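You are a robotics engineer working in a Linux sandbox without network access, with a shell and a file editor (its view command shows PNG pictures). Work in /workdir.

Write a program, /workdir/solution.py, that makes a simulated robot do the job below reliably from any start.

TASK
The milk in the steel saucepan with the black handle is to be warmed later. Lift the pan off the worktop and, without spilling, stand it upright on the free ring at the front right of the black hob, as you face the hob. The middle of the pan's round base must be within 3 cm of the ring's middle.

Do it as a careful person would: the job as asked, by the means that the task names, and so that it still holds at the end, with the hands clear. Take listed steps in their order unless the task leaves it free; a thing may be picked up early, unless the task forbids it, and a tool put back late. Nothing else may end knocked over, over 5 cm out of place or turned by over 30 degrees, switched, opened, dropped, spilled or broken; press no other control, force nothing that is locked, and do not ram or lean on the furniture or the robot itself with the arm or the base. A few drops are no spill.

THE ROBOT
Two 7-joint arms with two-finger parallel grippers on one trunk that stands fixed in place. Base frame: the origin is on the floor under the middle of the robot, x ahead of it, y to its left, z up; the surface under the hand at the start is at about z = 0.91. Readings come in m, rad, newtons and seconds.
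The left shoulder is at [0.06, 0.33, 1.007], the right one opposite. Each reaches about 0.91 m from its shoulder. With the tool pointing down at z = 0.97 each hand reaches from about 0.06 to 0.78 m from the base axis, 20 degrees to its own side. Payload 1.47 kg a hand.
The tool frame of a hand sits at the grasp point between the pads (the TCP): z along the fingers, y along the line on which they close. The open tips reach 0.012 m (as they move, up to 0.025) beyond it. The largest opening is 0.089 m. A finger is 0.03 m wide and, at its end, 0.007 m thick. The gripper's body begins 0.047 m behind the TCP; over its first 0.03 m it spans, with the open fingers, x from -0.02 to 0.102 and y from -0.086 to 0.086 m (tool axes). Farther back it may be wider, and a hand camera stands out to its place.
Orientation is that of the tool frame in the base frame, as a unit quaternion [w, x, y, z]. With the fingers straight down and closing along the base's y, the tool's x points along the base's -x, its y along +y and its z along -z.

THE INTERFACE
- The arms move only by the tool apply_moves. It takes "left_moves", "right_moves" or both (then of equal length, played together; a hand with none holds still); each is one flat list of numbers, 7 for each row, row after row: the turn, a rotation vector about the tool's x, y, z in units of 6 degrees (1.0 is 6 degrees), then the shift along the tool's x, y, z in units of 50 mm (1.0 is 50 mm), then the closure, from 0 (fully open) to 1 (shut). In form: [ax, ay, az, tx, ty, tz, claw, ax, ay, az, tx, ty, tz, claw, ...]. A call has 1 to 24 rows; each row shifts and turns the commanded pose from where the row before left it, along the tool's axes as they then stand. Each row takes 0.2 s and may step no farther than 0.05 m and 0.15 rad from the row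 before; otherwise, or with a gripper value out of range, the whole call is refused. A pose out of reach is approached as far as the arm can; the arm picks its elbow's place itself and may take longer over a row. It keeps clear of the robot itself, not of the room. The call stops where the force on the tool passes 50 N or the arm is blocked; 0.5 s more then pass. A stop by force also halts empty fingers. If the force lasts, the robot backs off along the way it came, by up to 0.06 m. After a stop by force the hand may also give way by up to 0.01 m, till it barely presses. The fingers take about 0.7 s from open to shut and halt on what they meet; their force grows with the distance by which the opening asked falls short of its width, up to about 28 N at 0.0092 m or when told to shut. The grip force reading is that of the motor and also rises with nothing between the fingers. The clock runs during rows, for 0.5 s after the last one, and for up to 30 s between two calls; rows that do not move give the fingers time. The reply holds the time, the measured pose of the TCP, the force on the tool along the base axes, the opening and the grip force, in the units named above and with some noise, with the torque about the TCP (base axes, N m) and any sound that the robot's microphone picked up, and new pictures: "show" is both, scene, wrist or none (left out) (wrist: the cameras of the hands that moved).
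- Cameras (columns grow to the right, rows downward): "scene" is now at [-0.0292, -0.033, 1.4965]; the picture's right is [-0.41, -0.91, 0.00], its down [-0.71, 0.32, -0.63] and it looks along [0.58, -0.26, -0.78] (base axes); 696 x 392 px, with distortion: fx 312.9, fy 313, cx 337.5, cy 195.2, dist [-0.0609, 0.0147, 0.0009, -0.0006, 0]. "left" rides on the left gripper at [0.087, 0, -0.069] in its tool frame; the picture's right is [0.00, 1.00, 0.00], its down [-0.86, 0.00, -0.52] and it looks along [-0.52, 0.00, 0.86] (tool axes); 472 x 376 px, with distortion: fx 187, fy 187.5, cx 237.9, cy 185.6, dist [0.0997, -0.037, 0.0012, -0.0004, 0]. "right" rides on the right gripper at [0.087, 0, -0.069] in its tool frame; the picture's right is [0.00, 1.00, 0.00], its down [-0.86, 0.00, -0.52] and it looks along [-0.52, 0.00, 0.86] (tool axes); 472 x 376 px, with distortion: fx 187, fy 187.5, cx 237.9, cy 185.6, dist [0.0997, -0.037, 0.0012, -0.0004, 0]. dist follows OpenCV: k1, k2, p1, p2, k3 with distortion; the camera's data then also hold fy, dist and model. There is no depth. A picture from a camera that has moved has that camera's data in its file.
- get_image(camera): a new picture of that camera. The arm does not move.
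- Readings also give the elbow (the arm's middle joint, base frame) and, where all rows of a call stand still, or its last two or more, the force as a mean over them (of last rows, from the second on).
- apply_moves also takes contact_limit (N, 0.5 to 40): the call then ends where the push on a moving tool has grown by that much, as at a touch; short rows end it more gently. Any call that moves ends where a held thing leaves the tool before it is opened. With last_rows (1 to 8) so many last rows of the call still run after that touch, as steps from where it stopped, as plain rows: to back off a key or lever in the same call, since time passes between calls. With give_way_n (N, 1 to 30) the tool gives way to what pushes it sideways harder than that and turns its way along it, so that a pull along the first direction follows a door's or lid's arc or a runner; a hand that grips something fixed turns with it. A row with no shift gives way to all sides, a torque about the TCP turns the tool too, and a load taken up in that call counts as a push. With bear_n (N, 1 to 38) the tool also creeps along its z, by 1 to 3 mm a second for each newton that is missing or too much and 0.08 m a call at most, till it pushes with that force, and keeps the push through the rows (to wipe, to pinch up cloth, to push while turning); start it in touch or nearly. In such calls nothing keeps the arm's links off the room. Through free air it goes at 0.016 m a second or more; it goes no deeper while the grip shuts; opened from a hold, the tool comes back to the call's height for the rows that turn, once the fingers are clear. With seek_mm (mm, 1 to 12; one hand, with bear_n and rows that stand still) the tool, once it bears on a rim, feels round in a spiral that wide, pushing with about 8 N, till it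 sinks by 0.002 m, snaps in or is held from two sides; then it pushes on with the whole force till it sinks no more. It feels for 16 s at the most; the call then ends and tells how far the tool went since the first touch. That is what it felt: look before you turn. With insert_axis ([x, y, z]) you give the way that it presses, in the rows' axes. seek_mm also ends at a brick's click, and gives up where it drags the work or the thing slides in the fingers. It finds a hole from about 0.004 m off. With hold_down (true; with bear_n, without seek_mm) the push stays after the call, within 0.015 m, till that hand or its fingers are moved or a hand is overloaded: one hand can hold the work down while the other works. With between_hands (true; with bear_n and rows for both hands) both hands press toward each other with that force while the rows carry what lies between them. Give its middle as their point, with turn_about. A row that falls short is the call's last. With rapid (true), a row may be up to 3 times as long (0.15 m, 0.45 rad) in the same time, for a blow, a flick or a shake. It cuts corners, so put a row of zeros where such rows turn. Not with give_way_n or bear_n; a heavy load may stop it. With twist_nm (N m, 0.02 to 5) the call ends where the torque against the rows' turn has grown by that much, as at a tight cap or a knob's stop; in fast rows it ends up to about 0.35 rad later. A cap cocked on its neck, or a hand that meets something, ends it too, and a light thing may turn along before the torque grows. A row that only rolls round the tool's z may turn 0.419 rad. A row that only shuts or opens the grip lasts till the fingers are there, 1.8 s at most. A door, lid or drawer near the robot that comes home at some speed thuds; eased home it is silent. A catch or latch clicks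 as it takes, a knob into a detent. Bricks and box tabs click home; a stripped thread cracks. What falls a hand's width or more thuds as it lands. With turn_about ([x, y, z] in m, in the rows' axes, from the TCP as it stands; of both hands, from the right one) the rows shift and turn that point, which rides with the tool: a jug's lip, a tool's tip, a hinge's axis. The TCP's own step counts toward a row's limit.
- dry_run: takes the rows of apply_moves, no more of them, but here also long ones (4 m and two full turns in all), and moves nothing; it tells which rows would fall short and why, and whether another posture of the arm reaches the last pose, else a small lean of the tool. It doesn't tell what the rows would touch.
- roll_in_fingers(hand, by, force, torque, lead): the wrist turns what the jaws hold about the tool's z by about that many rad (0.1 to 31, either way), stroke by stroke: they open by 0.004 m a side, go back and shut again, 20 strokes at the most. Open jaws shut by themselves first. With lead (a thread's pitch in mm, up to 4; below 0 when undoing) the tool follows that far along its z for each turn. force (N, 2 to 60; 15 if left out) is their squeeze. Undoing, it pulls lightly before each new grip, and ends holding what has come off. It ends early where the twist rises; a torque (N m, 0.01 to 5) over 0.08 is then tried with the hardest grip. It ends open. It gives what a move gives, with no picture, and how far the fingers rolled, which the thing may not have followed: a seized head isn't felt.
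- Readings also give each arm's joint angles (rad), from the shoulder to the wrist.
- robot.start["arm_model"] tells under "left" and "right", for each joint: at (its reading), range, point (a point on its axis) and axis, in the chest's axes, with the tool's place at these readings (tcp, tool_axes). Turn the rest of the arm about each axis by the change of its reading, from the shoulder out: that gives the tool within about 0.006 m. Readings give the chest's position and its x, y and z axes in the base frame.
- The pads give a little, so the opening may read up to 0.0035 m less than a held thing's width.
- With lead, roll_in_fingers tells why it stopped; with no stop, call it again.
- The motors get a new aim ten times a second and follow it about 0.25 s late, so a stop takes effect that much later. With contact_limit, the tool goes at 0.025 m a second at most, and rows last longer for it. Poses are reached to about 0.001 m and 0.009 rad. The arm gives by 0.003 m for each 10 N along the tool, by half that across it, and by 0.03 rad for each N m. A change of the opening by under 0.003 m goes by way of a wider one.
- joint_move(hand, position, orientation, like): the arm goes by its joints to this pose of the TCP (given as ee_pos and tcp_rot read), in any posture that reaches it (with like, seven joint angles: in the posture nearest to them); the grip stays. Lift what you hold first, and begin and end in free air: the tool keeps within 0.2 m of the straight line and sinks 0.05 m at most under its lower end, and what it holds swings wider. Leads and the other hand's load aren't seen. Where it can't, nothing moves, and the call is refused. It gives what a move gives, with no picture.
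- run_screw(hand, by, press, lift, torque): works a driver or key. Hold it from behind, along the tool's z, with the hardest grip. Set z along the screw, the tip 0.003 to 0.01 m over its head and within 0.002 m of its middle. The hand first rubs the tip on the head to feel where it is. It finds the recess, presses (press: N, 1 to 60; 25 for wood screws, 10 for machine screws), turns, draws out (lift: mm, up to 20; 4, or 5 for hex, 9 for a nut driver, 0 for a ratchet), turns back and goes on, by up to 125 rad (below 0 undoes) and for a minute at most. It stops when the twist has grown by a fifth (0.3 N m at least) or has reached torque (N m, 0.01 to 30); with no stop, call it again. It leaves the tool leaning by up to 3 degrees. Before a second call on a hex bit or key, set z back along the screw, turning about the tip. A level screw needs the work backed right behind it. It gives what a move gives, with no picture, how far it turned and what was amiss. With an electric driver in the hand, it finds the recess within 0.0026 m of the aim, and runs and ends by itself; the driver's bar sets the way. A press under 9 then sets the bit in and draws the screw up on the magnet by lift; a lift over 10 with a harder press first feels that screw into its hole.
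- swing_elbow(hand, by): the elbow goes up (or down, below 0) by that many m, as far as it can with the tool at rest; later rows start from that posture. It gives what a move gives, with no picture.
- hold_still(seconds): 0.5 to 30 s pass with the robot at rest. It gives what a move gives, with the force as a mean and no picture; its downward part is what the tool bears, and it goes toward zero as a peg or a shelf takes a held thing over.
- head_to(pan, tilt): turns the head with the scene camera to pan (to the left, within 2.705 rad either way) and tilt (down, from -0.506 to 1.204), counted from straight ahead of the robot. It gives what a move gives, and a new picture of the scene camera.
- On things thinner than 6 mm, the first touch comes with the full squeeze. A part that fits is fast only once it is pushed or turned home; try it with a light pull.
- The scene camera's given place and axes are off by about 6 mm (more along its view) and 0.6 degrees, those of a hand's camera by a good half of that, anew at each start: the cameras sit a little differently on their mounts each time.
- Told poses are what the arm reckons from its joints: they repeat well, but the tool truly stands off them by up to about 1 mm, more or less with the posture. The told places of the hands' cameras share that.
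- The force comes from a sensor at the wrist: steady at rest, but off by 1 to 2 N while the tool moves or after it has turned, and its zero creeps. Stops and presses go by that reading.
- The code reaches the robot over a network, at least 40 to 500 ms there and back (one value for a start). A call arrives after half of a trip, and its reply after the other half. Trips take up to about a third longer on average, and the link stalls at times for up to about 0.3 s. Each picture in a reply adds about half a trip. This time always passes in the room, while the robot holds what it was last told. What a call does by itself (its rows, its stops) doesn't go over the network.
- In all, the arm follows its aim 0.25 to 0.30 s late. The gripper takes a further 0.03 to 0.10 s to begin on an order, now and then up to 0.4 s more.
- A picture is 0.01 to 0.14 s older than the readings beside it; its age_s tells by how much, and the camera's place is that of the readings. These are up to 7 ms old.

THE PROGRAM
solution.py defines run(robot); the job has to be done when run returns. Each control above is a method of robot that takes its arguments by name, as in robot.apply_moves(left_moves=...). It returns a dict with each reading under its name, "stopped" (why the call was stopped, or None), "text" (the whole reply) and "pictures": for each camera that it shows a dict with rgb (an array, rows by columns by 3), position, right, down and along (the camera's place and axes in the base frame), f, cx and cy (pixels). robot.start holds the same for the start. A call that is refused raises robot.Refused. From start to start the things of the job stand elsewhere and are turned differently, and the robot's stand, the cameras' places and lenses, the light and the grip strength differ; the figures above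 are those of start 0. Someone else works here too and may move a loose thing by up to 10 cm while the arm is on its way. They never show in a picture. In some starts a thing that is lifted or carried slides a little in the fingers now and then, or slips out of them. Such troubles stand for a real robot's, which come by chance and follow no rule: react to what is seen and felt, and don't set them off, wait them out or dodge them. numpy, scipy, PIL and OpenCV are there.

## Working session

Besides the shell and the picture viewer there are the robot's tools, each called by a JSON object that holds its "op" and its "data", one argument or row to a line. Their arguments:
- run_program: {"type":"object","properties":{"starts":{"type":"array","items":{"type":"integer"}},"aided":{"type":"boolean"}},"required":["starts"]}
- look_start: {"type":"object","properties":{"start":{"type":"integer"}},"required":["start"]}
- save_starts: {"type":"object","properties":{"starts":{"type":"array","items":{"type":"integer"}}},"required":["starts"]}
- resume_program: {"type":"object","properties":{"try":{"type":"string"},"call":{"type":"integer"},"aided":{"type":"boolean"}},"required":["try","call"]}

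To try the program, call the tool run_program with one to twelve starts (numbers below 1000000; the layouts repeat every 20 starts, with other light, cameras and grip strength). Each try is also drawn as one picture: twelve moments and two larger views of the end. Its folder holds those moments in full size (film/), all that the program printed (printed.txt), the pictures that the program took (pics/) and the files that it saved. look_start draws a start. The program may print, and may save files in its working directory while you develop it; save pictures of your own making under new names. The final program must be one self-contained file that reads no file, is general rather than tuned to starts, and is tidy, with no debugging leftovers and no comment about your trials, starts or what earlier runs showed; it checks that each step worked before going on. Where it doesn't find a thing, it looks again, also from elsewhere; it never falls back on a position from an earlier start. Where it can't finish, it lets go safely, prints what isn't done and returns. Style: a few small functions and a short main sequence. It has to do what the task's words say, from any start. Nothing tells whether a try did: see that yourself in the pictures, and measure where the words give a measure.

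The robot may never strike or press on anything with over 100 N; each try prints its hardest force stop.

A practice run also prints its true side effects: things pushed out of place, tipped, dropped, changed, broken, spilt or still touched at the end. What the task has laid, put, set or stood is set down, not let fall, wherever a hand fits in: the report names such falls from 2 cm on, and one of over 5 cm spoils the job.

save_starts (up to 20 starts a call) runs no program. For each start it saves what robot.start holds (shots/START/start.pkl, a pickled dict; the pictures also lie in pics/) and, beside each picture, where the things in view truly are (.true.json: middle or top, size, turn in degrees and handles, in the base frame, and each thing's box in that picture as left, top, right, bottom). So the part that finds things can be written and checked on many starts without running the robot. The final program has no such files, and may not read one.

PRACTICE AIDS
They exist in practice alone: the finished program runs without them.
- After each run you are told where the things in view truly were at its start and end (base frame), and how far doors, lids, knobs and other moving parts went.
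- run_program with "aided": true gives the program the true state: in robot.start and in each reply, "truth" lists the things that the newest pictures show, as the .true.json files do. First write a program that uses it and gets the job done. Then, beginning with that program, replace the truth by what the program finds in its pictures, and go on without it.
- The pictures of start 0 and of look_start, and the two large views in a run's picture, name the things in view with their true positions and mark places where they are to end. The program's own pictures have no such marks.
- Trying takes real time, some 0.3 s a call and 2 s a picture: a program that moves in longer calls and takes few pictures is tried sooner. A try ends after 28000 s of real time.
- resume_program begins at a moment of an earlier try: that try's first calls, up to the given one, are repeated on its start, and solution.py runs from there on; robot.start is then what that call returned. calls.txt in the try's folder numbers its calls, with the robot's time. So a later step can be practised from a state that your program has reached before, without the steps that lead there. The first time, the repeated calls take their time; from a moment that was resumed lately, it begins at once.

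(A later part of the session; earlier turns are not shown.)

View /workdir/dev/z.png

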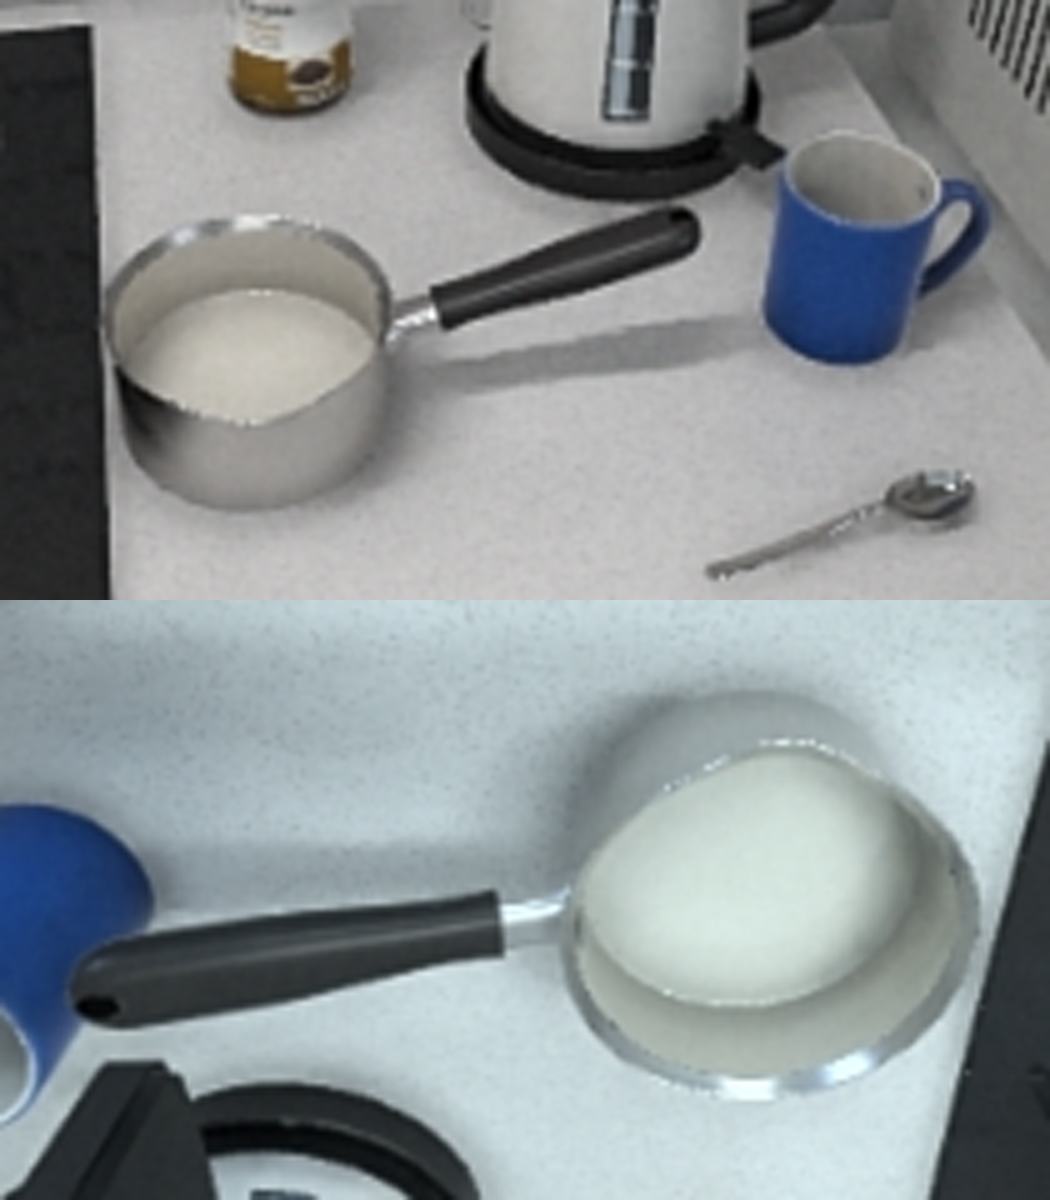

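```bash
cd /workdir; cat > dev/base.py <<'E'
import numpy as np, cv2, pickle
from scipy.spatial.transform import Rotation as Rot

def down(yaw):
    """tool x along the heading yaw"""
    c,s=np.cos(yaw),np.sin(yaw)
    return Rot.from_matrix(np.array([[c,s,0],[s,-c,0],[0,0,-1.]]))

class Bot:
    def __init__(s,robot):
        s.r=robot; s.last=robot.start; s.claw={'left':0.,'right':0.}; s.n=0
    def pose(s,h):
        w,x,y,z=s.last[h+'_tcp_rot']
        return np.array(s.last[h+'_ee_pos']),Rot.from_quat([x,y,z,w])
    def rows(s,h,p,R,step,turn,n=None,ease=True):
        p0,R0=s.pose(h); R=R0 if R is None else R
        rv=(R0.inv()*R).as_rotvec(); d=np.array(p)-p0
        k=1.5 if ease else 1
        n=n or max(1,int(np.ceil(k*max(np.linalg.norm(d)/step,np.linalg.norm(rv)/turn))))
        t=np.linspace(0,1,n+1); t=t*t*(3-2*t) if ease else t
        out=[]
        for a,b in zip(t[:-1],t[1:]):
            Ra=R0*Rot.from_rotvec(rv*a)
            out.append([*(rv*(b-a)/np.radians(6)),*(Ra.inv().apply(d*(b-a))/0.05),s.claw[h]])
        return out
    def go(s,h,p,R=None,step=0.04,turn=0.13,show=None,n=None,ease=True,**kw):
        rows=s.rows(h,p,R,step,turn,n,ease)
        for i in range(0,len(rows),24):
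            a={h+'_moves':[float(v) for r in rows[i:i+24] for v in r]}
            if show and i+24>=len(rows): a['show']=show
            s.last=s.r.apply_moves(**a,**kw)
            if s.last['stopped']: break
        s.log(h,'go %s'%np.round(p,3)); return s.last
    def grip(s,h,c,n=2,show=None):
        s.claw[h]=c
        a={h+'_moves':[0,0,0,0,0,0,c]*n}
        if show: a['show']=show
        s.last=s.r.apply_moves(**a); s.log(h,'grip %s'%c); return s.last
    def log(s,h,m):
        L=s.last
        print('%.1f'%L['time_s'],h,m,'->',L[h+'_ee_pos'],L[h+'_tcp_rot'],'F',L[h+'_contact_force'],'T',L[h+'_torque'],'gap',L[h+'_finger_gap'],L[h+'_gripper_force'],'stop',L['stopped'])
        for t in L.get('truth') or []:
            if t['name']=='milk pan': print('      pan',{k:t[k] for k in t if k not in('name','box')})
        if L.get('pictures'):
            pickle.dump({k:v for k,v in L.items()},open('r%02d.pkl'%s.n,'wb')); s.n+=1
def truth(r,name):
    T=r['truth']
    T=T['things'] if isinstance(T,dict) else T
    return [t for t in T if t['name']==name][0]
E
cat > dev/e1.py <<'E'
def run(robot):
    b=Bot(robot)
    print(type(robot.start['truth']), str(robot.start['truth'])[:300])
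    pan=truth(robot.start,'milk pan'); ring=truth(robot.start,'hob front right ring')
    H=np.array(pan['handles'][0]); C=H+[0,0.16,0]
    b.go('left',[0.28,0.48,1.22])
    b.go('right',[0.25,-0.45,1.25],show='both')
    b.last=robot.head_to(pan=-0.05,tilt=0.8); print(b.last['text']); b.log('right','head')
    b.go('right',[C[0],C[1]-0.05,1.25],down(np.pi),show='both')
    b.go('right',[C[0],C[1]-0.11,1.2],down(np.pi/2),show='both')
    b.go('right',[C[0],C[1]-0.18,1.14],down(np.pi/2),show='both')
    b.go('right',[C[0],C[1]-0.11,1.08],down(np.pi/2),show='both')
    b.grip('right',0.4)
    b.go('right',[C[0],C[1]-0.115,1.02],down(np.pi/2),show='both')
    b.go('right',[C[0],C[1]-0.115,0.972],down(np.pi/2),show='both',contact_limit=8)
    b.grip('right',1,4,show='both')
    b.last=robot.hold_still(seconds=1); b.log('right','hold')
    p,_=b.pose('right')
    for dz in (0.005,0.01,0.02,0.035):
        b.go('right',p+[0,0,dz],down(np.pi/2),step=0.005,show='both')
    for i in range(3):
        b.last=robot.hold_still(seconds=2); b.log('right','hold')
    b.grip('right',1,2,show='both')
    print(b.last['text'])
    b.go('right',p,down(np.pi/2),step=0.004,show='both')
    b.grip('right',0.3,4,show='both')
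    b.go('right',p+[0,0,0.15],show='both')
E
cat dev/base.py dev/e1.py > solution.py
```

```text
(no output)
```

{"op": "run_program", "data": {
  "starts": [0],
  "aided": true
}}

```text
start 0: the program ran to its end; ended at 52 s after 23 calls; force stops 0; side effects: none; picture: runs/002_start0/film.png
truly, at the start (base frame, m): milk pan middle [0.537, -0.252, 0.959], turned -90.0 degrees; hob front right ring top [0.577, 0.079, 0.916], turned -90.0 degrees; hob three zone key middle [0.422, 0.136, 0.916], slid to -0.0 (shut 0.0, open 0.002); hob four zone key middle [0.422, 0.096, 0.916], slid to -0.0 (shut 0.0, open 0.002); hob two zone key middle [0.422, 0.176, 0.916], slid to -0.0 (shut 0.0, open 0.002); hob one zone key middle [0.422, 0.216, 0.916], slid to -0.0 (shut 0.0, open 0.002); hob plus key middle [0.422, 0.276, 0.916], slid to -0.0 (shut 0.0, open 0.002); hob minus key middle [0.422, 0.316, 0.916], slid to -0.0 (shut 0.0, open 0.002); teaspoon middle [0.42, -0.4, 0.917], turned -80.0 degrees; hob power key middle [0.422, 0.356, 0.916], slid to -0.0 (shut 0.0, open 0.002); oven temperature dial middle [0.315, 0.057, 0.816], turned to 0.0 degrees (shut 0.0, open 260.0); mug middle [0.56, -0.468, 0.957], turned -90.0 degrees; kettle lid middle [0.76, -0.386, 1.125], turned to -0.0 degrees (shut 0.0, open 82.0); kettle switch middle [0.663, -0.438, 0.948], turned to 0.0 degrees (shut 0.0, open 14.0); lid middle [0.82, -0.19, 1.063], turned -90.0 degrees; kettle middle [0.76, -0.414, 1.024], turned -90.0 degrees
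truly, at the end (base frame, m): milk pan middle [0.539, -0.253, 0.959], turned -90.0 degrees; hob front right ring top [0.577, 0.079, 0.916], turned -90.0 degrees; kettle lid middle [0.76, -0.386, 1.125], turned to -0.0 degrees (shut 0.0, open 82.0); mug middle [0.56, -0.468, 0.957], turned -90.0 degrees; kettle switch middle [0.663, -0.438, 0.948], turned to 0.0 degrees (shut 0.0, open 14.0); teaspoon middle [0.42, -0.4, 0.917], turned -80.0 degrees; kettle middle [0.76, -0.414, 1.024], turned -90.0 degrees; lid middle [0.82, -0.19, 1.063], turned -90.0 degrees; kettle base middle [0.76, -0.382, 0.921], turned -90.0 degrees; coffee jar middle [0.82, -0.19, 0.991], turned -90.0 degrees; hob power key middle [0.422, 0.356, 0.916], slid to -0.0 (shut 0.0, open 0.002); hob minus key middle [0.422, 0.316, 0.916], slid to -0.0 (shut 0.0, open 0.002); kettle base plug middle [0.924, -0.32, 1.06], turned -90.0 degrees; hob plus key middle [0.422, 0.276, 0.916], slid to -0.0 (shut 0.0, open 0.002); kettle base cord middle [0.891, -0.331, 0.946]; oven mode dial middle [0.315, 0.397, 0.816], turned to 0.0 degrees (shut 0.0, open 270.0)
truly, parts that move: hob three zone key slides from 0 (shut) to 2 (open) mm: -0 at the start, -0 to -0 on the way, -0 at the end; hob four zone key slides from 0 (shut) to 2 (open) mm: -0 at the start, -0 to -0 on the way, -0 at the end; hob two zone key slides from 0 (shut) to 2 (open) mm: -0 at the start, -0 to -0 on the way, -0 at the end; hob one zone key slides from 0 (shut) to 2 (open) mm: -0 at the start, -0 to -0 on the way, -0 at the end; hob plus key slides from 0 (shut) to 2 (open) mm: -0 at the start, -0 to -0 on the way, -0 at the end; hob minus key slides from 0 (shut) to 2 (open) mm: -0 at the start, -0 to -0 on the way, -0 at the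 end; hob power key slides from 0 (shut) to 2 (open) mm: -0 at the start, -0 to -0 on the way, -0 at the end; oven temperature dial turns from 0 (shut) to 260 (open) degrees: 0 at the start, 0 to 0 on the way, 0 at the end
7]]}
42.9 right hold -> [0.5417, -0.2922, 1.0073] [-0.001, 0.708, 0.706, -0.001] F [0.1, -0.5, -2.4] T [0.04, -0.01, -0.01] gap 0.0255 28.0 stop None
      pan {'centre': [0.538, -0.257, 0.984], 'size': [0.288, 0.145, 0.098], 'yaw': -90.0, 'tilt': 11, 'foot_top_z': [0.908, 1.06], 'handles': [[0.542, -0.336, 1.027]]}
44.0 right grip 1 -> [0.5417, -0.2922, 1.0073] [-0.001, 0.708, 0.706, -0.001] F [0.1, -0.4, -2.3] T [0.02, -0.01, -0.01] gap 0.0255 27.8 stop None
      pan {'centre': [0.538, -0.257, 0.984], 'size': [0.288, 0.145, 0.098], 'yaw': -90.0, 'tilt': 11, 'foot_top_z': [0.908, 1.06], 'handles': [[0.542, -0.336, 1.027]]}
time_s: 44.0
left_ee_pos: [0.28, 0.4794, 1.22]
left_tcp_rot: [0.0, 0.001, 1.0, -0.001]
left_contact_force: [0.2, -0.1, 0.1]
left_mean force: [-0.02, -0.14, 0.1]
left_torque: [0.02, 0.03, 0.0]
left_finger_gap: 0.0889
left_gripper_force: 0.1
left_joint angles: [1.07, -0.997, -0.56, 1.719, -0.604, 2.243, -2.808]
left_elbow: [-0.0219, 0.538, 1.204]
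right_ee_pos: [0.5417, -0.2922, 1.0073]
right_tcp_rot: [-0.001, 0.708, 0.706, -0.001]
right_contact_force: [0.1, -0.4, -2.3]
right_mean force: [0.03, -0.45, -2.23]
right_torque: [0.02, -0.01, -0.01]
right_finger_gap: 0.0255
right_gripper_force: 27.8
right_joint angles: [1.871, -0.129, -1.735, 1.894, -0.133, 1.234, -1.389]
right_elbow: [0.123, -0.3591, 1.296]
right joints allow a turn about the tool's z of: [4.538, -2.269]
chest position: [-0.0001, 0.0, 1.007]
chest axes: [[1.0, 0.0, 0.0], [0.0, 1.0, 0.0], [0.0, 0.0, 1.0]]
head pan, tilt: [-0.051, 0.799]
47.6 right go [ 0.542 -0.292  0.972] -> [0.5422, -0.2927, 0.9728] [-0.002, 0.708, 0.707, 0.0] F [0.3, -1.5, -1.3] T [0.11, 0.03, -0.01] gap 0.0255 28.0 stop None
      pan {'centre': [0.539, -0.253, 0.959], 'size': [0.288, 0.145, 0.098], 'yaw': -90.0, 'tilt': 0, 'foot_top_z': [0.91, 1.009], 'handles': [[0.542, -0.338, 0.987]]}
49.6 right grip 0.3 -> [0.5423, -0.2925, 0.9719] [-0.002, 0.708, 0.707, 0.0] F [0.3, 0.0, 0.2] T [0.0, 0.05, 0.0] gap 0.062 0.1 stop None
      pan {'centre': [0.539, -0.253, 0.959], 'size': [0.288, 0.145, 0.098], 'yaw': -90.0, 'tilt': 0, 'foot_top_z': [0.91, 1.008], 'handles': [[0.542, -0.338, 0.986]]}
51.6 right go [ 0.542 -0.292  1.122] -> [0.5414, -0.2922, 1.1226] [-0.002, 0.708, 0.707, 0.001] F [0.0, 0.0, 0.0] T [-0.02, 0.01, 0.0] gap 0.062 0.2 stop None
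      pan {'centre': [0.539, -0.253, 0.959], 'size': [0.288, 0.145, 0.098], 'yaw': -90.0, 'tilt': 0, 'foot_top_z': [0.91, 1.008], 'handles': [[0.542, -0.338, 0.986]]}
```

```bash
cd /workdir; ls runs/002_start0 runs/002_start0/pics | head -80; grep -v "^left_\|^right_\|^chest" runs/002_start0/printed.txt | cut -c1-230 | sed "s/'size': \[0.288, 0.145, 0.098\], //"| head -60
```

```text
runs/002_start0:
calls.txt
film
film.png
pics
printed.txt
r00.pkl
r01.pkl
r02.pkl
r03.pkl
r04.pkl
r05.pkl
r06.pkl
r07.pkl
r08.pkl
r09.pkl
r10.pkl
r11.pkl
r12.pkl
r13.pkl
r14.pkl
r15.pkl
r16.pkl
solution.py

runs/002_start0/pics:
000_left.json
000_left.png
000_right.json
000_right.png
000_scene.json
000_scene.png
002_right.json
002_right.png
002_scene.json
002_scene.png
003_scene.json
003_scene.png
004_right.json
004_right.png
004_scene.json
004_scene.png
005_right.json
005_right.png
005_scene.json
005_scene.png
006_right.json
006_right.png
006_scene.json
006_scene.png
007_right.json
007_right.png
007_scene.json
007_scene.png
009_right.json
009_right.png
009_scene.json
009_scene.png
010_right.json
010_right.png
010_scene.json
010_scene.png
011_right.json
011_right.png
011_scene.json
011_scene.png
013_right.json
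013_right.png
013_scene.json
013_scene.png
014_right.json
014_right.png
014_scene.json
014_scene.png
015_right.json
015_right.png
015_scene.json
015_scene.png
016_right.json
016_right.png
<class 'list'> [{'name': 'milk pan', 'centre': [0.537, -0.252, 0.959], 'yaw': -90.0, 'tilt': 0, 'foot_top_z': [0.91, 1.008], 'handles': [[0.541, -0.337, 0.986]]}, {'name': 'hob front right ring', 'to
3.5 left go [0.28 0.48 1.22] -> [0.2799, 0.4798, 1.2199] [0.0, 0.001, 1.0, -0.002] F [0.0, -0.2, -0.1] T [0.03, -0.01, 0.0] gap 0.0889 0.1 stop None
      pan {'centre': [0.537, -0.252, 0.959], 'yaw': -90.0, 'tilt': 0, 'foot_top_z': [0.91, 1.008], 'handles': [[0.541, -0.337, 0.986]]}
6.6 right go [ 0.25 -0.45  1.25] -> [0.2505, -0.4502, 1.2499] [0.001, 0.001, 1.0, 0.001] F [0.3, 0.2, 0.0] T [-0.02, 0.05, 0.0] gap 0.0889 0.0 stop None
      pan {'centre': [0.537, -0.252, 0.959], 'yaw': -90.0, 'tilt': 0, 'foot_top_z': [0.91, 1.008], 'handles': [[0.541, -0.337, 0.986]]}
time_s: 8.3
head pan, tilt: [-0.051, 0.799]
8.3 right head -> [0.2505, -0.4502, 1.2499] [0.0, 0.001, 1.0, 0.0] F [0.1, 0.1, 0.0] T [-0.01, 0.02, 0.01] gap 0.0889 0.0 stop None
      pan {'centre': [0.537, -0.252, 0.959], 'yaw': -90.0, 'tilt': 0, 'foot_top_z': [0.91, 1.008], 'handles': [[0.541, -0.337, 0.986]]}
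11.9 right go [ 0.541 -0.227  1.25 ] -> [0.5406, -0.2264, 1.2497] [0.0, 0.001, 1.0, 0.0] F [-0.3, 0.0, -0.1] T [0.0, -0.04, 0.01] gap 0.0889 0.0 stop None
      pan {'centre': [0.537, -0.252, 0.959], 'yaw': -90.0, 'tilt': 0, 'foot_top_z': [0.91, 1.008], 'handles': [[0.541, -0.337, 0.986]]}
16.5 right go [ 0.541 -0.287  1.2  ] -> [0.5412, -0.2878, 1.2004] [0.0, 0.706, 0.708, -0.001] F [-0.3, 0.1, -0.2] T [-0.01, -0.04, 0.0] gap 0.0889 0.0 stop None
      pan {'centre': [0.537, -0.252, 0.959], 'yaw': -90.0, 'tilt': 0, 'foot_top_z': [0.91, 1.008], 'handles': [[0.541, -0.337, 0.986]]}
18.3 right go [ 0.541 -0.357  1.14 ] -> [0.5409, -0.3574, 1.1401] [0.0, 0.706, 0.708, -0.001] F [-0.2, 0.2, -0.1] T [-0.02, -0.03, -0.01] gap 0.0889 0.1 stop None
      pan {'centre': [0.537, -0.252, 0.959], 'yaw': -90.0, 'tilt': 0, 'foot_top_z': [0.91, 1.008], 'handles': [[0.541, -0.337, 0.986]]}
19.9 right go [ 0.541 -0.287  1.08 ] -> [0.5415, -0.286, 1.0799] [0.002, 0.709, 0.705, 0.0] F [0.0, 0.5, -0.2] T [-0.05, -0.02, -0.01] gap 0.0889 0.0 stop None
      pan {'centre': [0.537, -0.252, 0.959], 'yaw': -90.0, 'tilt': 0, 'foot_top_z': [0.91, 1.008], 'handles': [[0.541, -0.337, 0.986]]}
21.5 right grip 0.4 -> [0.5415, -0.2859, 1.08] [0.001, 0.709, 0.705, 0.002] F [-0.2, 0.1, -0.2] T [-0.01, -0.03, 0.01] gap 0.0528 0.0 stop None
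      pan {'centre': [0.537, -0.252, 0.959], 'yaw': -90.0, 'tilt': 0, 'foot_top_z': [0.91, 1.008], 'handles': [[0.541, -0.337, 0.986]]}
22.8 right go [ 0.541 -0.292  1.02 ] -> [0.5404, -0.2919, 1.0197] [-0.001, 0.706, 0.708, 0.0] F [-0.2, 0.5, -0.4] T [-0.04, -0.02, 0.01] gap 0.0528 0.0 stop None
      pan {'centre': [0.537, -0.252, 0.959], 'yaw': -90.0, 'tilt': 0, 'foot_top_z': [0.91, 1.008], 'handles': [[0.541, -0.337, 0.986]]}
25.5 right go [ 0.541 -0.292  0.972] -> [0.5415, -0.2922, 0.9723] [-0.001, 0.706, 0.708, 0.0] F [0.0, 0.0, 0.1] T [0.01, 0.0, 0.0] gap 0.0528 0.1 stop None
      pan {'centre': [0.537, -0.252, 0.959], 'yaw': -90.0, 'tilt': 0, 'foot_top_z': [0.91, 1.008], 'handles': [[0.541, -0.337, 0.986]]}
27.5 right grip 1 -> [0.5415, -0.2923, 0.9724] [-0.001, 0.706, 0.708, 0.0] F [-1.2, -0.6, 0.5] T [-0.1, 0.0, 0.04] gap 0.0255 27.9 stop None
      pan {'centre': [0.538, -0.252, 0.959], 'yaw': -90.0, 'tilt': 0, 'foot_top_z': [0.91, 1.008], 'handles': [[0.542, -0.337, 0.986]]}
29.3 right hold -> [0.5415, -0.2923, 0.9724] [-0.001, 0.706, 0.708, 0.0] F [-0.1, -0.5, 0.1] T [0.12, -0.04, -0.05] gap 0.0255 27.9 stop None
      pan {'centre': [0.538, -0.252, 0.959], 'yaw': -90.0, 'tilt': 0, 'foot_top_z': [0.91, 1.008], 'handles': [[0.542, -0.337, 0.986]]}
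30.4 right go [ 0.542 -0.292  0.977] -> [0.5416, -0.2919, 0.976] [-0.001, 0.708, 0.706, -0.001] F [-0.9, -0.1, -2.8] T [0.01, 0.09, 0.19] gap 0.0255 28.1 stop None
      pan {'centre': [0.538, -0.252, 0.962], 'yaw': -90.0, 'tilt': 1, 'foot_top_z': [0.91, 1.014], 'handles': [[0.542, -0.337, 0.991]]}
31.6 right go [ 0.542 -0.292  0.982] -> [0.5412, -0.2931, 0.9828] [0.002, 0.707, 0.707, 0.001] F [0.1, 0.8, -3.4] T [-0.02, 0.01, 0.01] gap 0.0255 28.4 stop None
      pan {'centre': [0.538, -0.254, 0.967], 'yaw': -90.0, 'tilt': 3, 'foot_top_z': [0.909, 1.025], 'handles': [[0.541, -0.338, 0.999]]}
33.0 right go [ 0.542 -0.292  0.992] -> [0.5417, -0.2921, 0.9936] [0.002, 0.707, 0.707, 0.001] F [0.3, 0.7, -3.1] T [-0.04, 0.01, -0.01] gap 0.0255 27.9 stop None
      pan {'centre': [0.538, -0.254, 0.974], 'yaw': -90.0, 'tilt': 7, 'foot_top_z': [0.908, 1.04], 'handles': [[0.542, -0.336, 1.011]]}
34.9 right go [ 0.542 -0.292  1.007] -> [0.5417, -0.2922, 1.0074] [-0.001, 0.708, 0.706, -0.001] F [0.0, 0.3, -3.0] T [-0.01, -0.01, 0.01] gap 0.0255 28.0 stop None
      pan {'centre': [0.538, -0.257, 0.984], 'yaw': -90.0, 'tilt': 11, 'foot_top_z': [0.908, 1.06], 'handles': [[0.542, -0.336, 1.027]]}
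37.6 right hold -> [0.5417, -0.2922, 1.0073] [-0.001, 0.708, 0.706, -0.001] F [0.1, -0.5, -2.1] T [0.01, -0.01, -0.01] gap 0.0255 27.9 stop None
      pan {'centre': [0.538, -0.257, 0.984], 'yaw': -90.0, 'tilt': 11, 'foot_top_z': [0.908, 1.06], 'handles': [[0.542, -0.336, 1.027]]}
40.3 right hold -> [0.5417, -0.2922, 1.0073] [-0.001, 0.708, 0.706, -0.001] F [0.1, -0.6, -2.1] T [0.05, 0.01, 0.0] gap 0.0255 27.8 stop None
      pan {'centre': [0.538, -0.257, 0.984], 'yaw': -90.0, 'tilt': 11, 'foot_top_z': [0.908, 1.06], 'handles': [[0.542, -0.336, 1.027]]}
42.9 right hold -> [0.5417, -0.2922, 1.0073] [-0.001, 0.708, 0.706, -0.001] F [0.1, -0.5, -2.4] T [0.04, -0.01, -0.01] gap 0.0255 28.0 stop None
      pan {'centre': [0.538, -0.257, 0.984], 'yaw': -90.0, 'tilt': 11, 'foot_top_z': [0.908, 1.06], 'handles': [[0.542, -0.336, 1.027]]}
44.0 right grip 1 -> [0.5417, -0.2922, 1.0073] [-0.001, 0.708, 0.706, -0.001] F [0.1, -0.4, -2.3] T [0.02, -0.01, -0.01] gap 0.0255 27.8 stop None
      pan {'centre': [0.538, -0.257, 0.984], 'yaw': -90.0, 'tilt': 11, 'foot_top_z': [0.908, 1.06], 'handles': [[0.542, -0.336, 1.027]]}
time_s: 44.0
right joints allow a turn about the tool's z of: [4.538, -2.269]
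head pan, tilt: [-0.051, 0.799]
47.6 right go [ 0.542 -0.292  0.972] -> [0.5422, -0.2927, 0.9728] [-0.002, 0.708, 0.707, 0.0] F [0.3, -1.5, -1.3] T [0.11, 0.03, -0.01] gap 0.0255 28.0 stop None
      pan {'centre': [0.539, -0.253, 0.959], 'yaw': -90.0, 'tilt': 0, 'foot_top_z': [0.91, 1.009], 'handles': [[0.542, -0.338, 0.987]]}
49.6 right grip 0.3 -> [0.5423, -0.2925, 0.9719] [-0.002, 0.708, 0.707, 0.0] F [0.3, 0.0, 0.2] T [0.0, 0.05, 0.0] gap 0.062 0.1 stop None
      pan {'centre': [0.539, -0.253, 0.959], 'yaw': -90.0, 'tilt': 0, 'foot_top_z': [0.91, 1.008], 'handles': [[0.542, -0.338, 0.986]]}
51.6 right go [ 0.542 -0.292  1.122] -> [0.5414, -0.2922, 1.1226] [-0.002, 0.708, 0.707, 0.001] F [0.0, 0.0, 0.0] T [-0.02, 0.01, 0.0] gap 0.062 0.2 stop None
      pan {'centre': [0.539, -0.253, 0.959], 'yaw': -90.0, 'tilt': 0, 'foot_top_z': [0.91, 1.008], 'handles': [[0.542, -0.338, 0.986]]}
```

View /workdir/runs/002_start0/film.png

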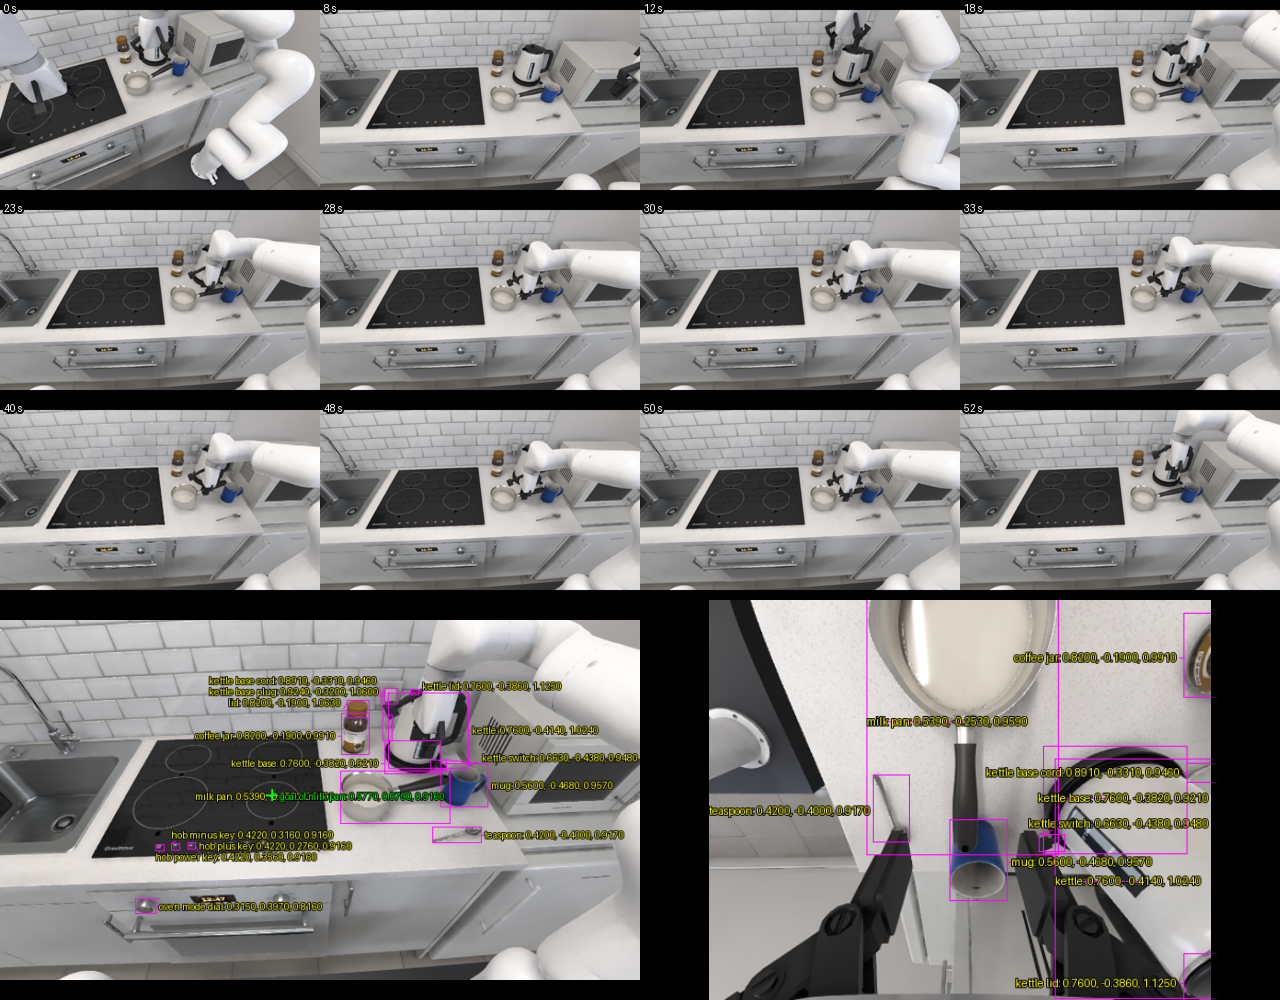

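```bash
cd /workdir; python3 - <<'E'
import cv2, numpy as np
d='runs/002_start0/pics/'
ims=[cv2.imread(d+f'{k:03d}_right.png') for k in (4,5,6,7,9,10,11,15,16)]
m=np.vstack([np.hstack(ims[i:i+3]) for i in (0,3,6)])
cv2.imwrite('dev/z.png',m)
a=cv2.imread(d+'003_scene.png'); b=cv2.imread(d+'016_scene.png'); c=cv2.imread(d+'011_scene.png')
f=lambda x: cv2.resize(x[110:250,355:545],None,fx=3.66,fy=3.66,interpolation=cv2.INTER_CUBIC)
t=np.hstack([f(c),f(b)])
a=cv2.resize(a,(t.shape[1],int(392*t.shape[1]/696)),interpolation=cv2.INTER_CUBIC)
cv2.imwrite('dev/z2.png',np.vstack([a,t]))
E
```

```text
(no output)
```

View /workdir/dev/z.png

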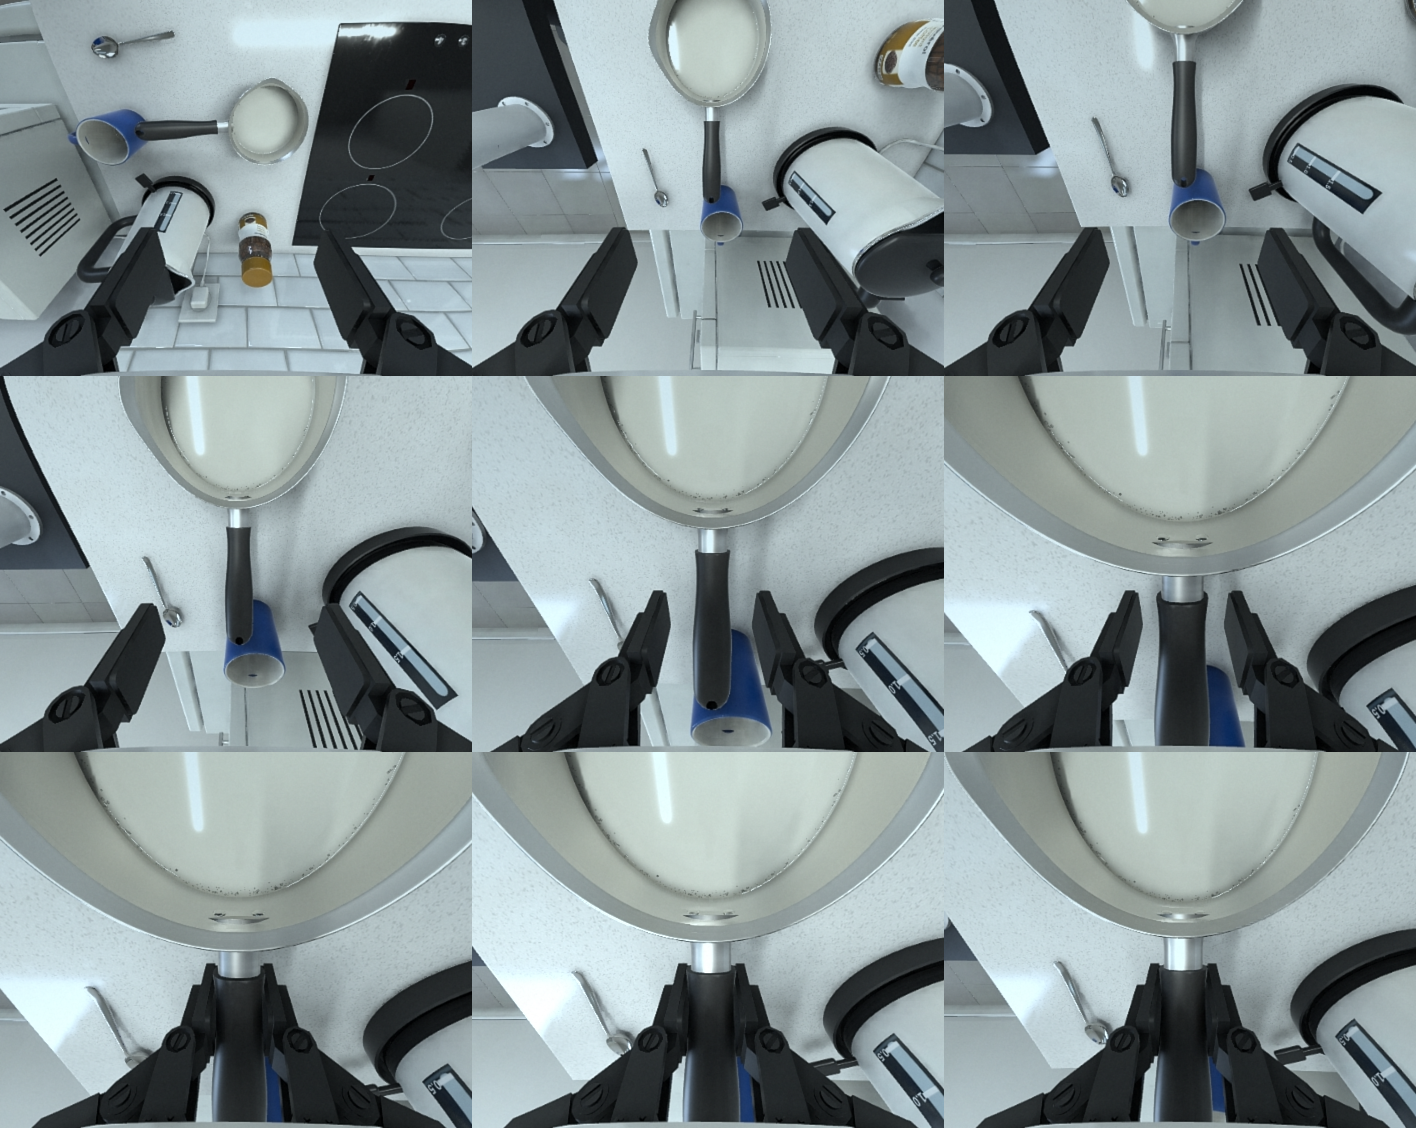

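View /workdir/dev/z2.png

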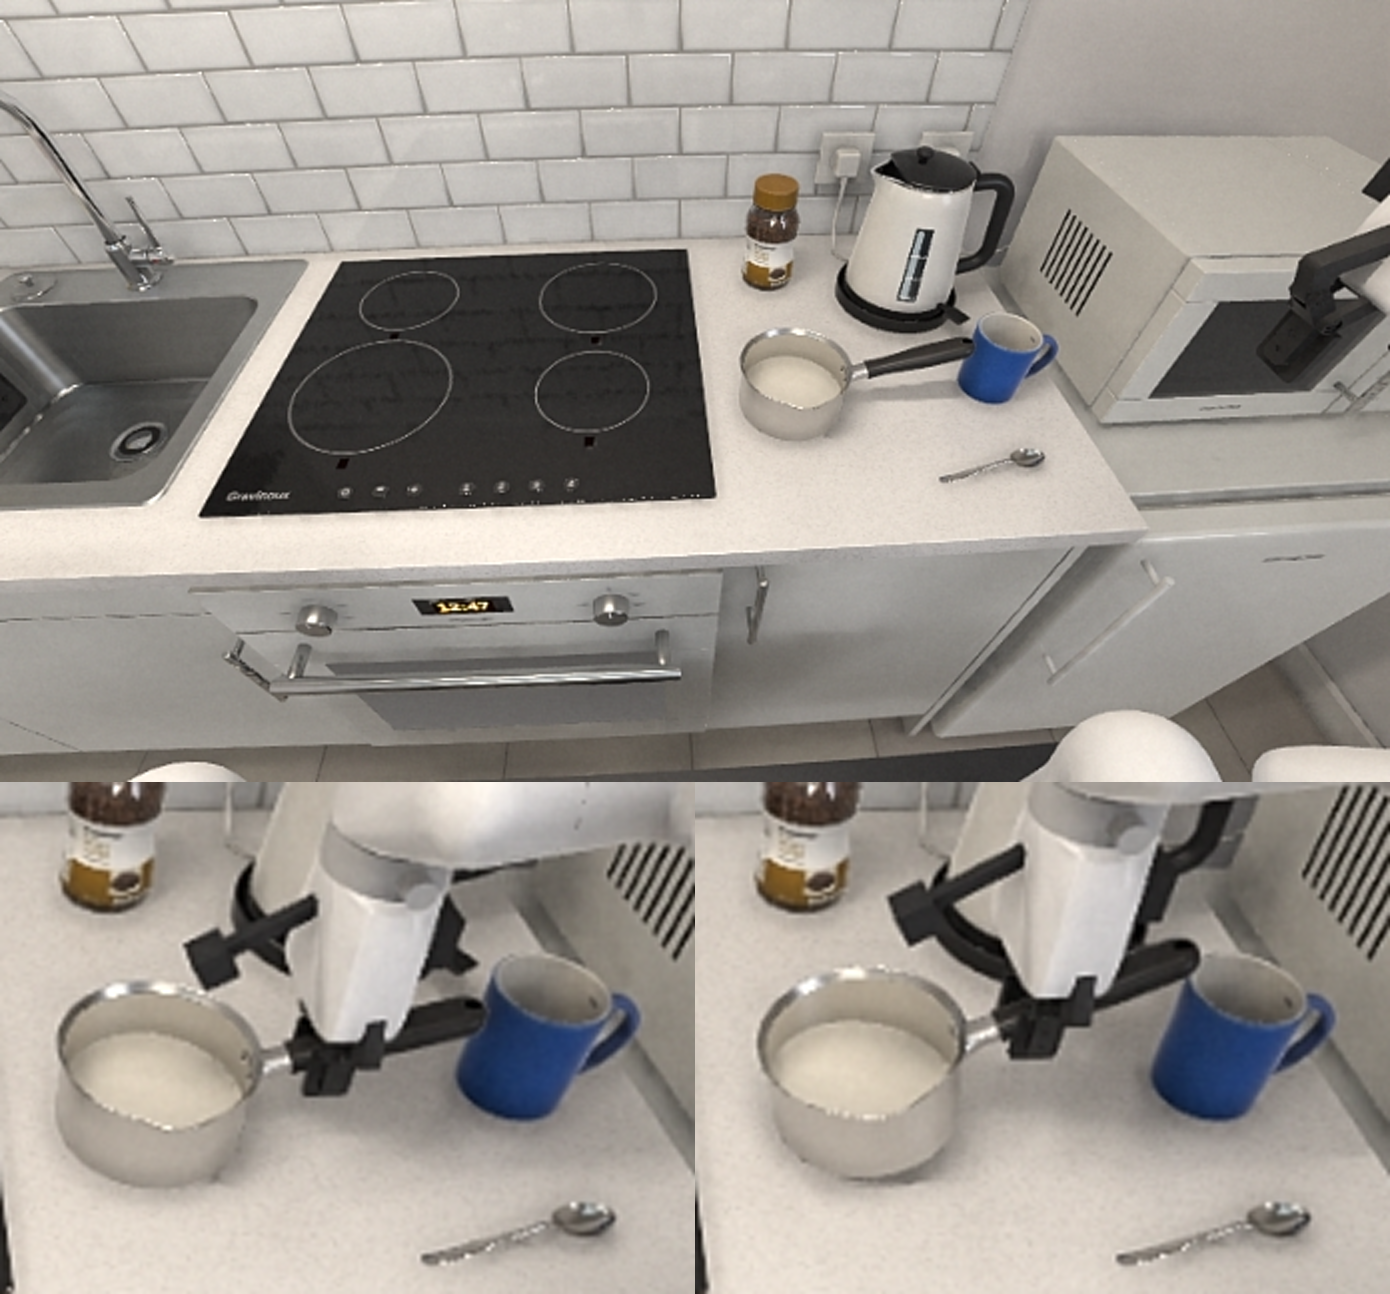

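```bash
cd /workdir; cat runs/002_start0/calls.txt | cut -c1-120 | head -12; sed -i "s/if k not in('name','box')/if k not in('name','box','size')/" dev/base.py; cat > dev/e2.py <<'E'
def run(robot):
    b=Bot(robot); b.claw['right']=0.4
    C=np.array([0.541,-0.177,0])
    for s in (0.09,0.10,0.13,0.145,0.16,0.175,0.19):
        print('=== s',s)
        z=0.986+(s-0.16)*0.27
        p=np.array([C[0],C[1]-s,z+0.004])
        R=down(np.pi/2)
        b.go('right',p,R,step=0.02)
        b.grip('right',1,3)
        b.go('right',p+[0,0,0.02],R,step=0.006,show='wrist')
        b.last=robot.hold_still(seconds=1); b.log('right','hold')
        b.go('right',p,R,step=0.006)
        b.grip('right',0.4,2)
E
cat dev/base.py dev/e2.py > solution.py
```

```text
1 3.5 s apply_moves
2 6.6 s apply_moves
3 8.3 s head_to
4 11.9 s apply_moves
5 16.5 s apply_moves
6 18.3 s apply_moves
7 19.9 s apply_moves
8 21.5 s apply_moves
9 22.8 s apply_moves
10 25.5 s apply_moves
11 27.5 s apply_moves
12 29.3 s hold_still
```

{"op": "resume_program", "data": {
  "try": "runs/002_start0",
  "call": 9,
  "aided": true
}}

```text
start 0: the program ran to its end; ended at 92 s after 42 calls; force stops 0; side effects: none; picture: runs/003_start0/film.png
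truly, at the start (base frame, m): milk pan middle [0.537, -0.252, 0.959], turned -90.0 degrees; hob front right ring top [0.577, 0.079, 0.916], turned -90.0 degrees; hob three zone key middle [0.422, 0.136, 0.916], slid to -0.0 (shut 0.0, open 0.002); hob four zone key middle [0.422, 0.096, 0.916], slid to -0.0 (shut 0.0, open 0.002); hob two zone key middle [0.422, 0.176, 0.916], slid to -0.0 (shut 0.0, open 0.002); hob one zone key middle [0.422, 0.216, 0.916], slid to -0.0 (shut 0.0, open 0.002); hob plus key middle [0.422, 0.276, 0.916], slid to -0.0 (shut 0.0, open 0.002); hob minus key middle [0.422, 0.316, 0.916], slid to -0.0 (shut 0.0, open 0.002); teaspoon middle [0.42, -0.4, 0.917], turned -80.0 degrees; hob power key middle [0.422, 0.356, 0.916], slid to -0.0 (shut 0.0, open 0.002); oven temperature dial middle [0.315, 0.057, 0.816], turned to 0.0 degrees (shut 0.0, open 260.0); mug middle [0.56, -0.468, 0.957], turned -90.0 degrees; kettle lid middle [0.76, -0.386, 1.125], turned to -0.0 degrees (shut 0.0, open 82.0); kettle switch middle [0.663, -0.438, 0.948], turned to 0.0 degrees (shut 0.0, open 14.0); lid middle [0.82, -0.19, 1.063], turned -90.0 degrees; kettle middle [0.76, -0.414, 1.024], turned -90.0 degrees
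truly, at the end (base frame, m): milk pan middle [0.537, -0.242, 0.959], turned -90.0 degrees; hob front right ring top [0.577, 0.079, 0.916], turned -90.0 degrees; mug middle [0.56, -0.468, 0.957], turned -90.0 degrees; kettle switch middle [0.663, -0.438, 0.948], turned to 0.0 degrees (shut 0.0, open 14.0); teaspoon middle [0.42, -0.4, 0.917], turned -80.0 degrees; kettle middle [0.76, -0.414, 1.024], turned -90.0 degrees; kettle base middle [0.76, -0.382, 0.921], turned -90.0 degrees; kettle lid middle [0.76, -0.386, 1.125], turned to -0.0 degrees (shut 0.0, open 82.0); coffee jar middle [0.82, -0.19, 0.991], turned -90.0 degrees; lid middle [0.82, -0.19, 1.063], turned -90.0 degrees; kettle base cord middle [0.891, -0.331, 0.946]; hob power key middle [0.422, 0.356, 0.916], slid to -0.0 (shut 0.0, open 0.002); hob minus key middle [0.422, 0.316, 0.916], slid to -0.0 (shut 0.0, open 0.002); kettle base plug middle [0.924, -0.32, 1.06], turned -90.0 degrees; hob plus key middle [0.422, 0.276, 0.916], slid to -0.0 (shut 0.0, open 0.002); microwave plug middle [0.924, -0.48, 1.06], turned -90.0 degrees
truly, parts that move: hob three zone key slides from 0 (shut) to 2 (open) mm: -0 at the start, -0 to -0 on the way, -0 at the end; hob four zone key slides from 0 (shut) to 2 (open) mm: -0 at the start, -0 to -0 on the way, -0 at the end; hob two zone key slides from 0 (shut) to 2 (open) mm: -0 at the start, -0 to -0 on the way, -0 at the end; hob one zone key slides from 0 (shut) to 2 (open) mm: -0 at the start, -0 to -0 on the way, -0 at the end; hob plus key slides from 0 (shut) to 2 (open) mm: -0 at the start, -0 to -0 on the way, -0 at the end; hob minus key slides from 0 (shut) to 2 (open) mm: -0 at the start, -0 to -0 on the way, -0 at the end; hob power key slides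 from 0 (shut) to 2 (open) mm: -0 at the start, -0 to -0 on the way, -0 at the end; oven temperature dial turns from 0 (shut) to 260 (open) degrees: 0 at the start, 0 to 0 on the way, 0 at the end
14, 0.05, 0.01] gap 0.0304 28.1 stop None
      pan {'centre': [0.538, -0.244, 0.97], 'yaw': -90.0, 'tilt': 5, 'foot_top_z': [0.908, 1.033], 'handles': [[0.541, -0.327, 1.004]]}
79.0 right go [ 0.541 -0.352  0.994] -> [0.5407, -0.3516, 0.9946] [-0.004, 0.708, 0.707, -0.001] F [0.2, 0.9, -1.5] T [0.05, 0.2, -0.11] gap 0.0304 28.4 stop None
      pan {'centre': [0.537, -0.241, 0.96], 'yaw': -90.0, 'tilt': 0, 'foot_top_z': [0.91, 1.009], 'handles': [[0.541, -0.326, 0.987]]}
80.5 right grip 0.4 -> [0.5416, -0.3526, 0.9947] [-0.004, 0.708, 0.707, -0.001] F [-0.3, 0.2, -0.3] T [-0.03, -0.04, 0.0] gap 0.0528 0.1 stop None
      pan {'centre': [0.537, -0.241, 0.959], 'yaw': -90.0, 'tilt': 0, 'foot_top_z': [0.91, 1.008], 'handles': [[0.541, -0.327, 0.986]]}
=== s 0.19
81.7 right go [ 0.541 -0.367  0.998] -> [0.5407, -0.3669, 0.998] [-0.001, 0.708, 0.706, 0.002] F [-0.2, -0.2, -0.3] T [0.01, -0.04, -0.02] gap 0.0528 0.0 stop None
      pan {'centre': [0.537, -0.241, 0.959], 'yaw': -90.0, 'tilt': 0, 'foot_top_z': [0.91, 1.008], 'handles': [[0.541, -0.327, 0.986]]}
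83.1 right grip 1 -> [0.5406, -0.3665, 0.9981] [0.001, 0.708, 0.706, -0.001] F [0.3, 1.2, -0.1] T [-0.07, -0.09, -0.08] gap 0.0304 27.7 stop None
      pan {'centre': [0.537, -0.242, 0.959], 'yaw': -90.0, 'tilt': 0, 'foot_top_z': [0.91, 1.008], 'handles': [[0.541, -0.327, 0.986]]}
85.0 right go [ 0.541 -0.367  1.018] -> [0.5409, -0.3671, 1.0173] [0.0, 0.707, 0.707, 0.0] F [-0.6, 0.7, -2.7] T [-0.11, -0.02, 0.07] gap 0.0304 28.0 stop None
      pan {'centre': [0.538, -0.245, 0.97], 'yaw': -90.0, 'tilt': 5, 'foot_top_z': [0.909, 1.031], 'handles': [[0.541, -0.328, 1.004]]}
86.7 right hold -> [0.5409, -0.3671, 1.0173] [0.0, 0.707, 0.707, 0.0] F [-0.4, 0.3, -2.4] T [-0.07, -0.02, 0.04] gap 0.0304 28.0 stop None
      pan {'centre': [0.538, -0.245, 0.97], 'yaw': -90.0, 'tilt': 5, 'foot_top_z': [0.909, 1.031], 'handles': [[0.541, -0.328, 1.004]]}
89.2 right go [ 0.541 -0.367  0.998] -> [0.5408, -0.3665, 0.9989] [-0.001, 0.705, 0.709, 0.0] F [-0.2, 0.0, -2.2] T [-0.04, 0.18, 0.02] gap 0.0304 28.0 stop None
      pan {'centre': [0.537, -0.242, 0.96], 'yaw': -90.0, 'tilt': 0, 'foot_top_z': [0.91, 1.01], 'handles': [[0.541, -0.327, 0.987]]}
91.6 right grip 0.4 -> [0.5415, -0.3667, 0.9994] [0.001, 0.706, 0.708, 0.002] F [-0.1, 0.1, -0.3] T [0.0, -0.02, -0.02] gap 0.0537 0.1 stop None
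      pan {'centre': [0.537, -0.242, 0.959], 'yaw': -90.0, 'tilt': 0, 'foot_top_z': [0.91, 1.008], 'handles': [[0.541, -0.328, 0.986]]}
```

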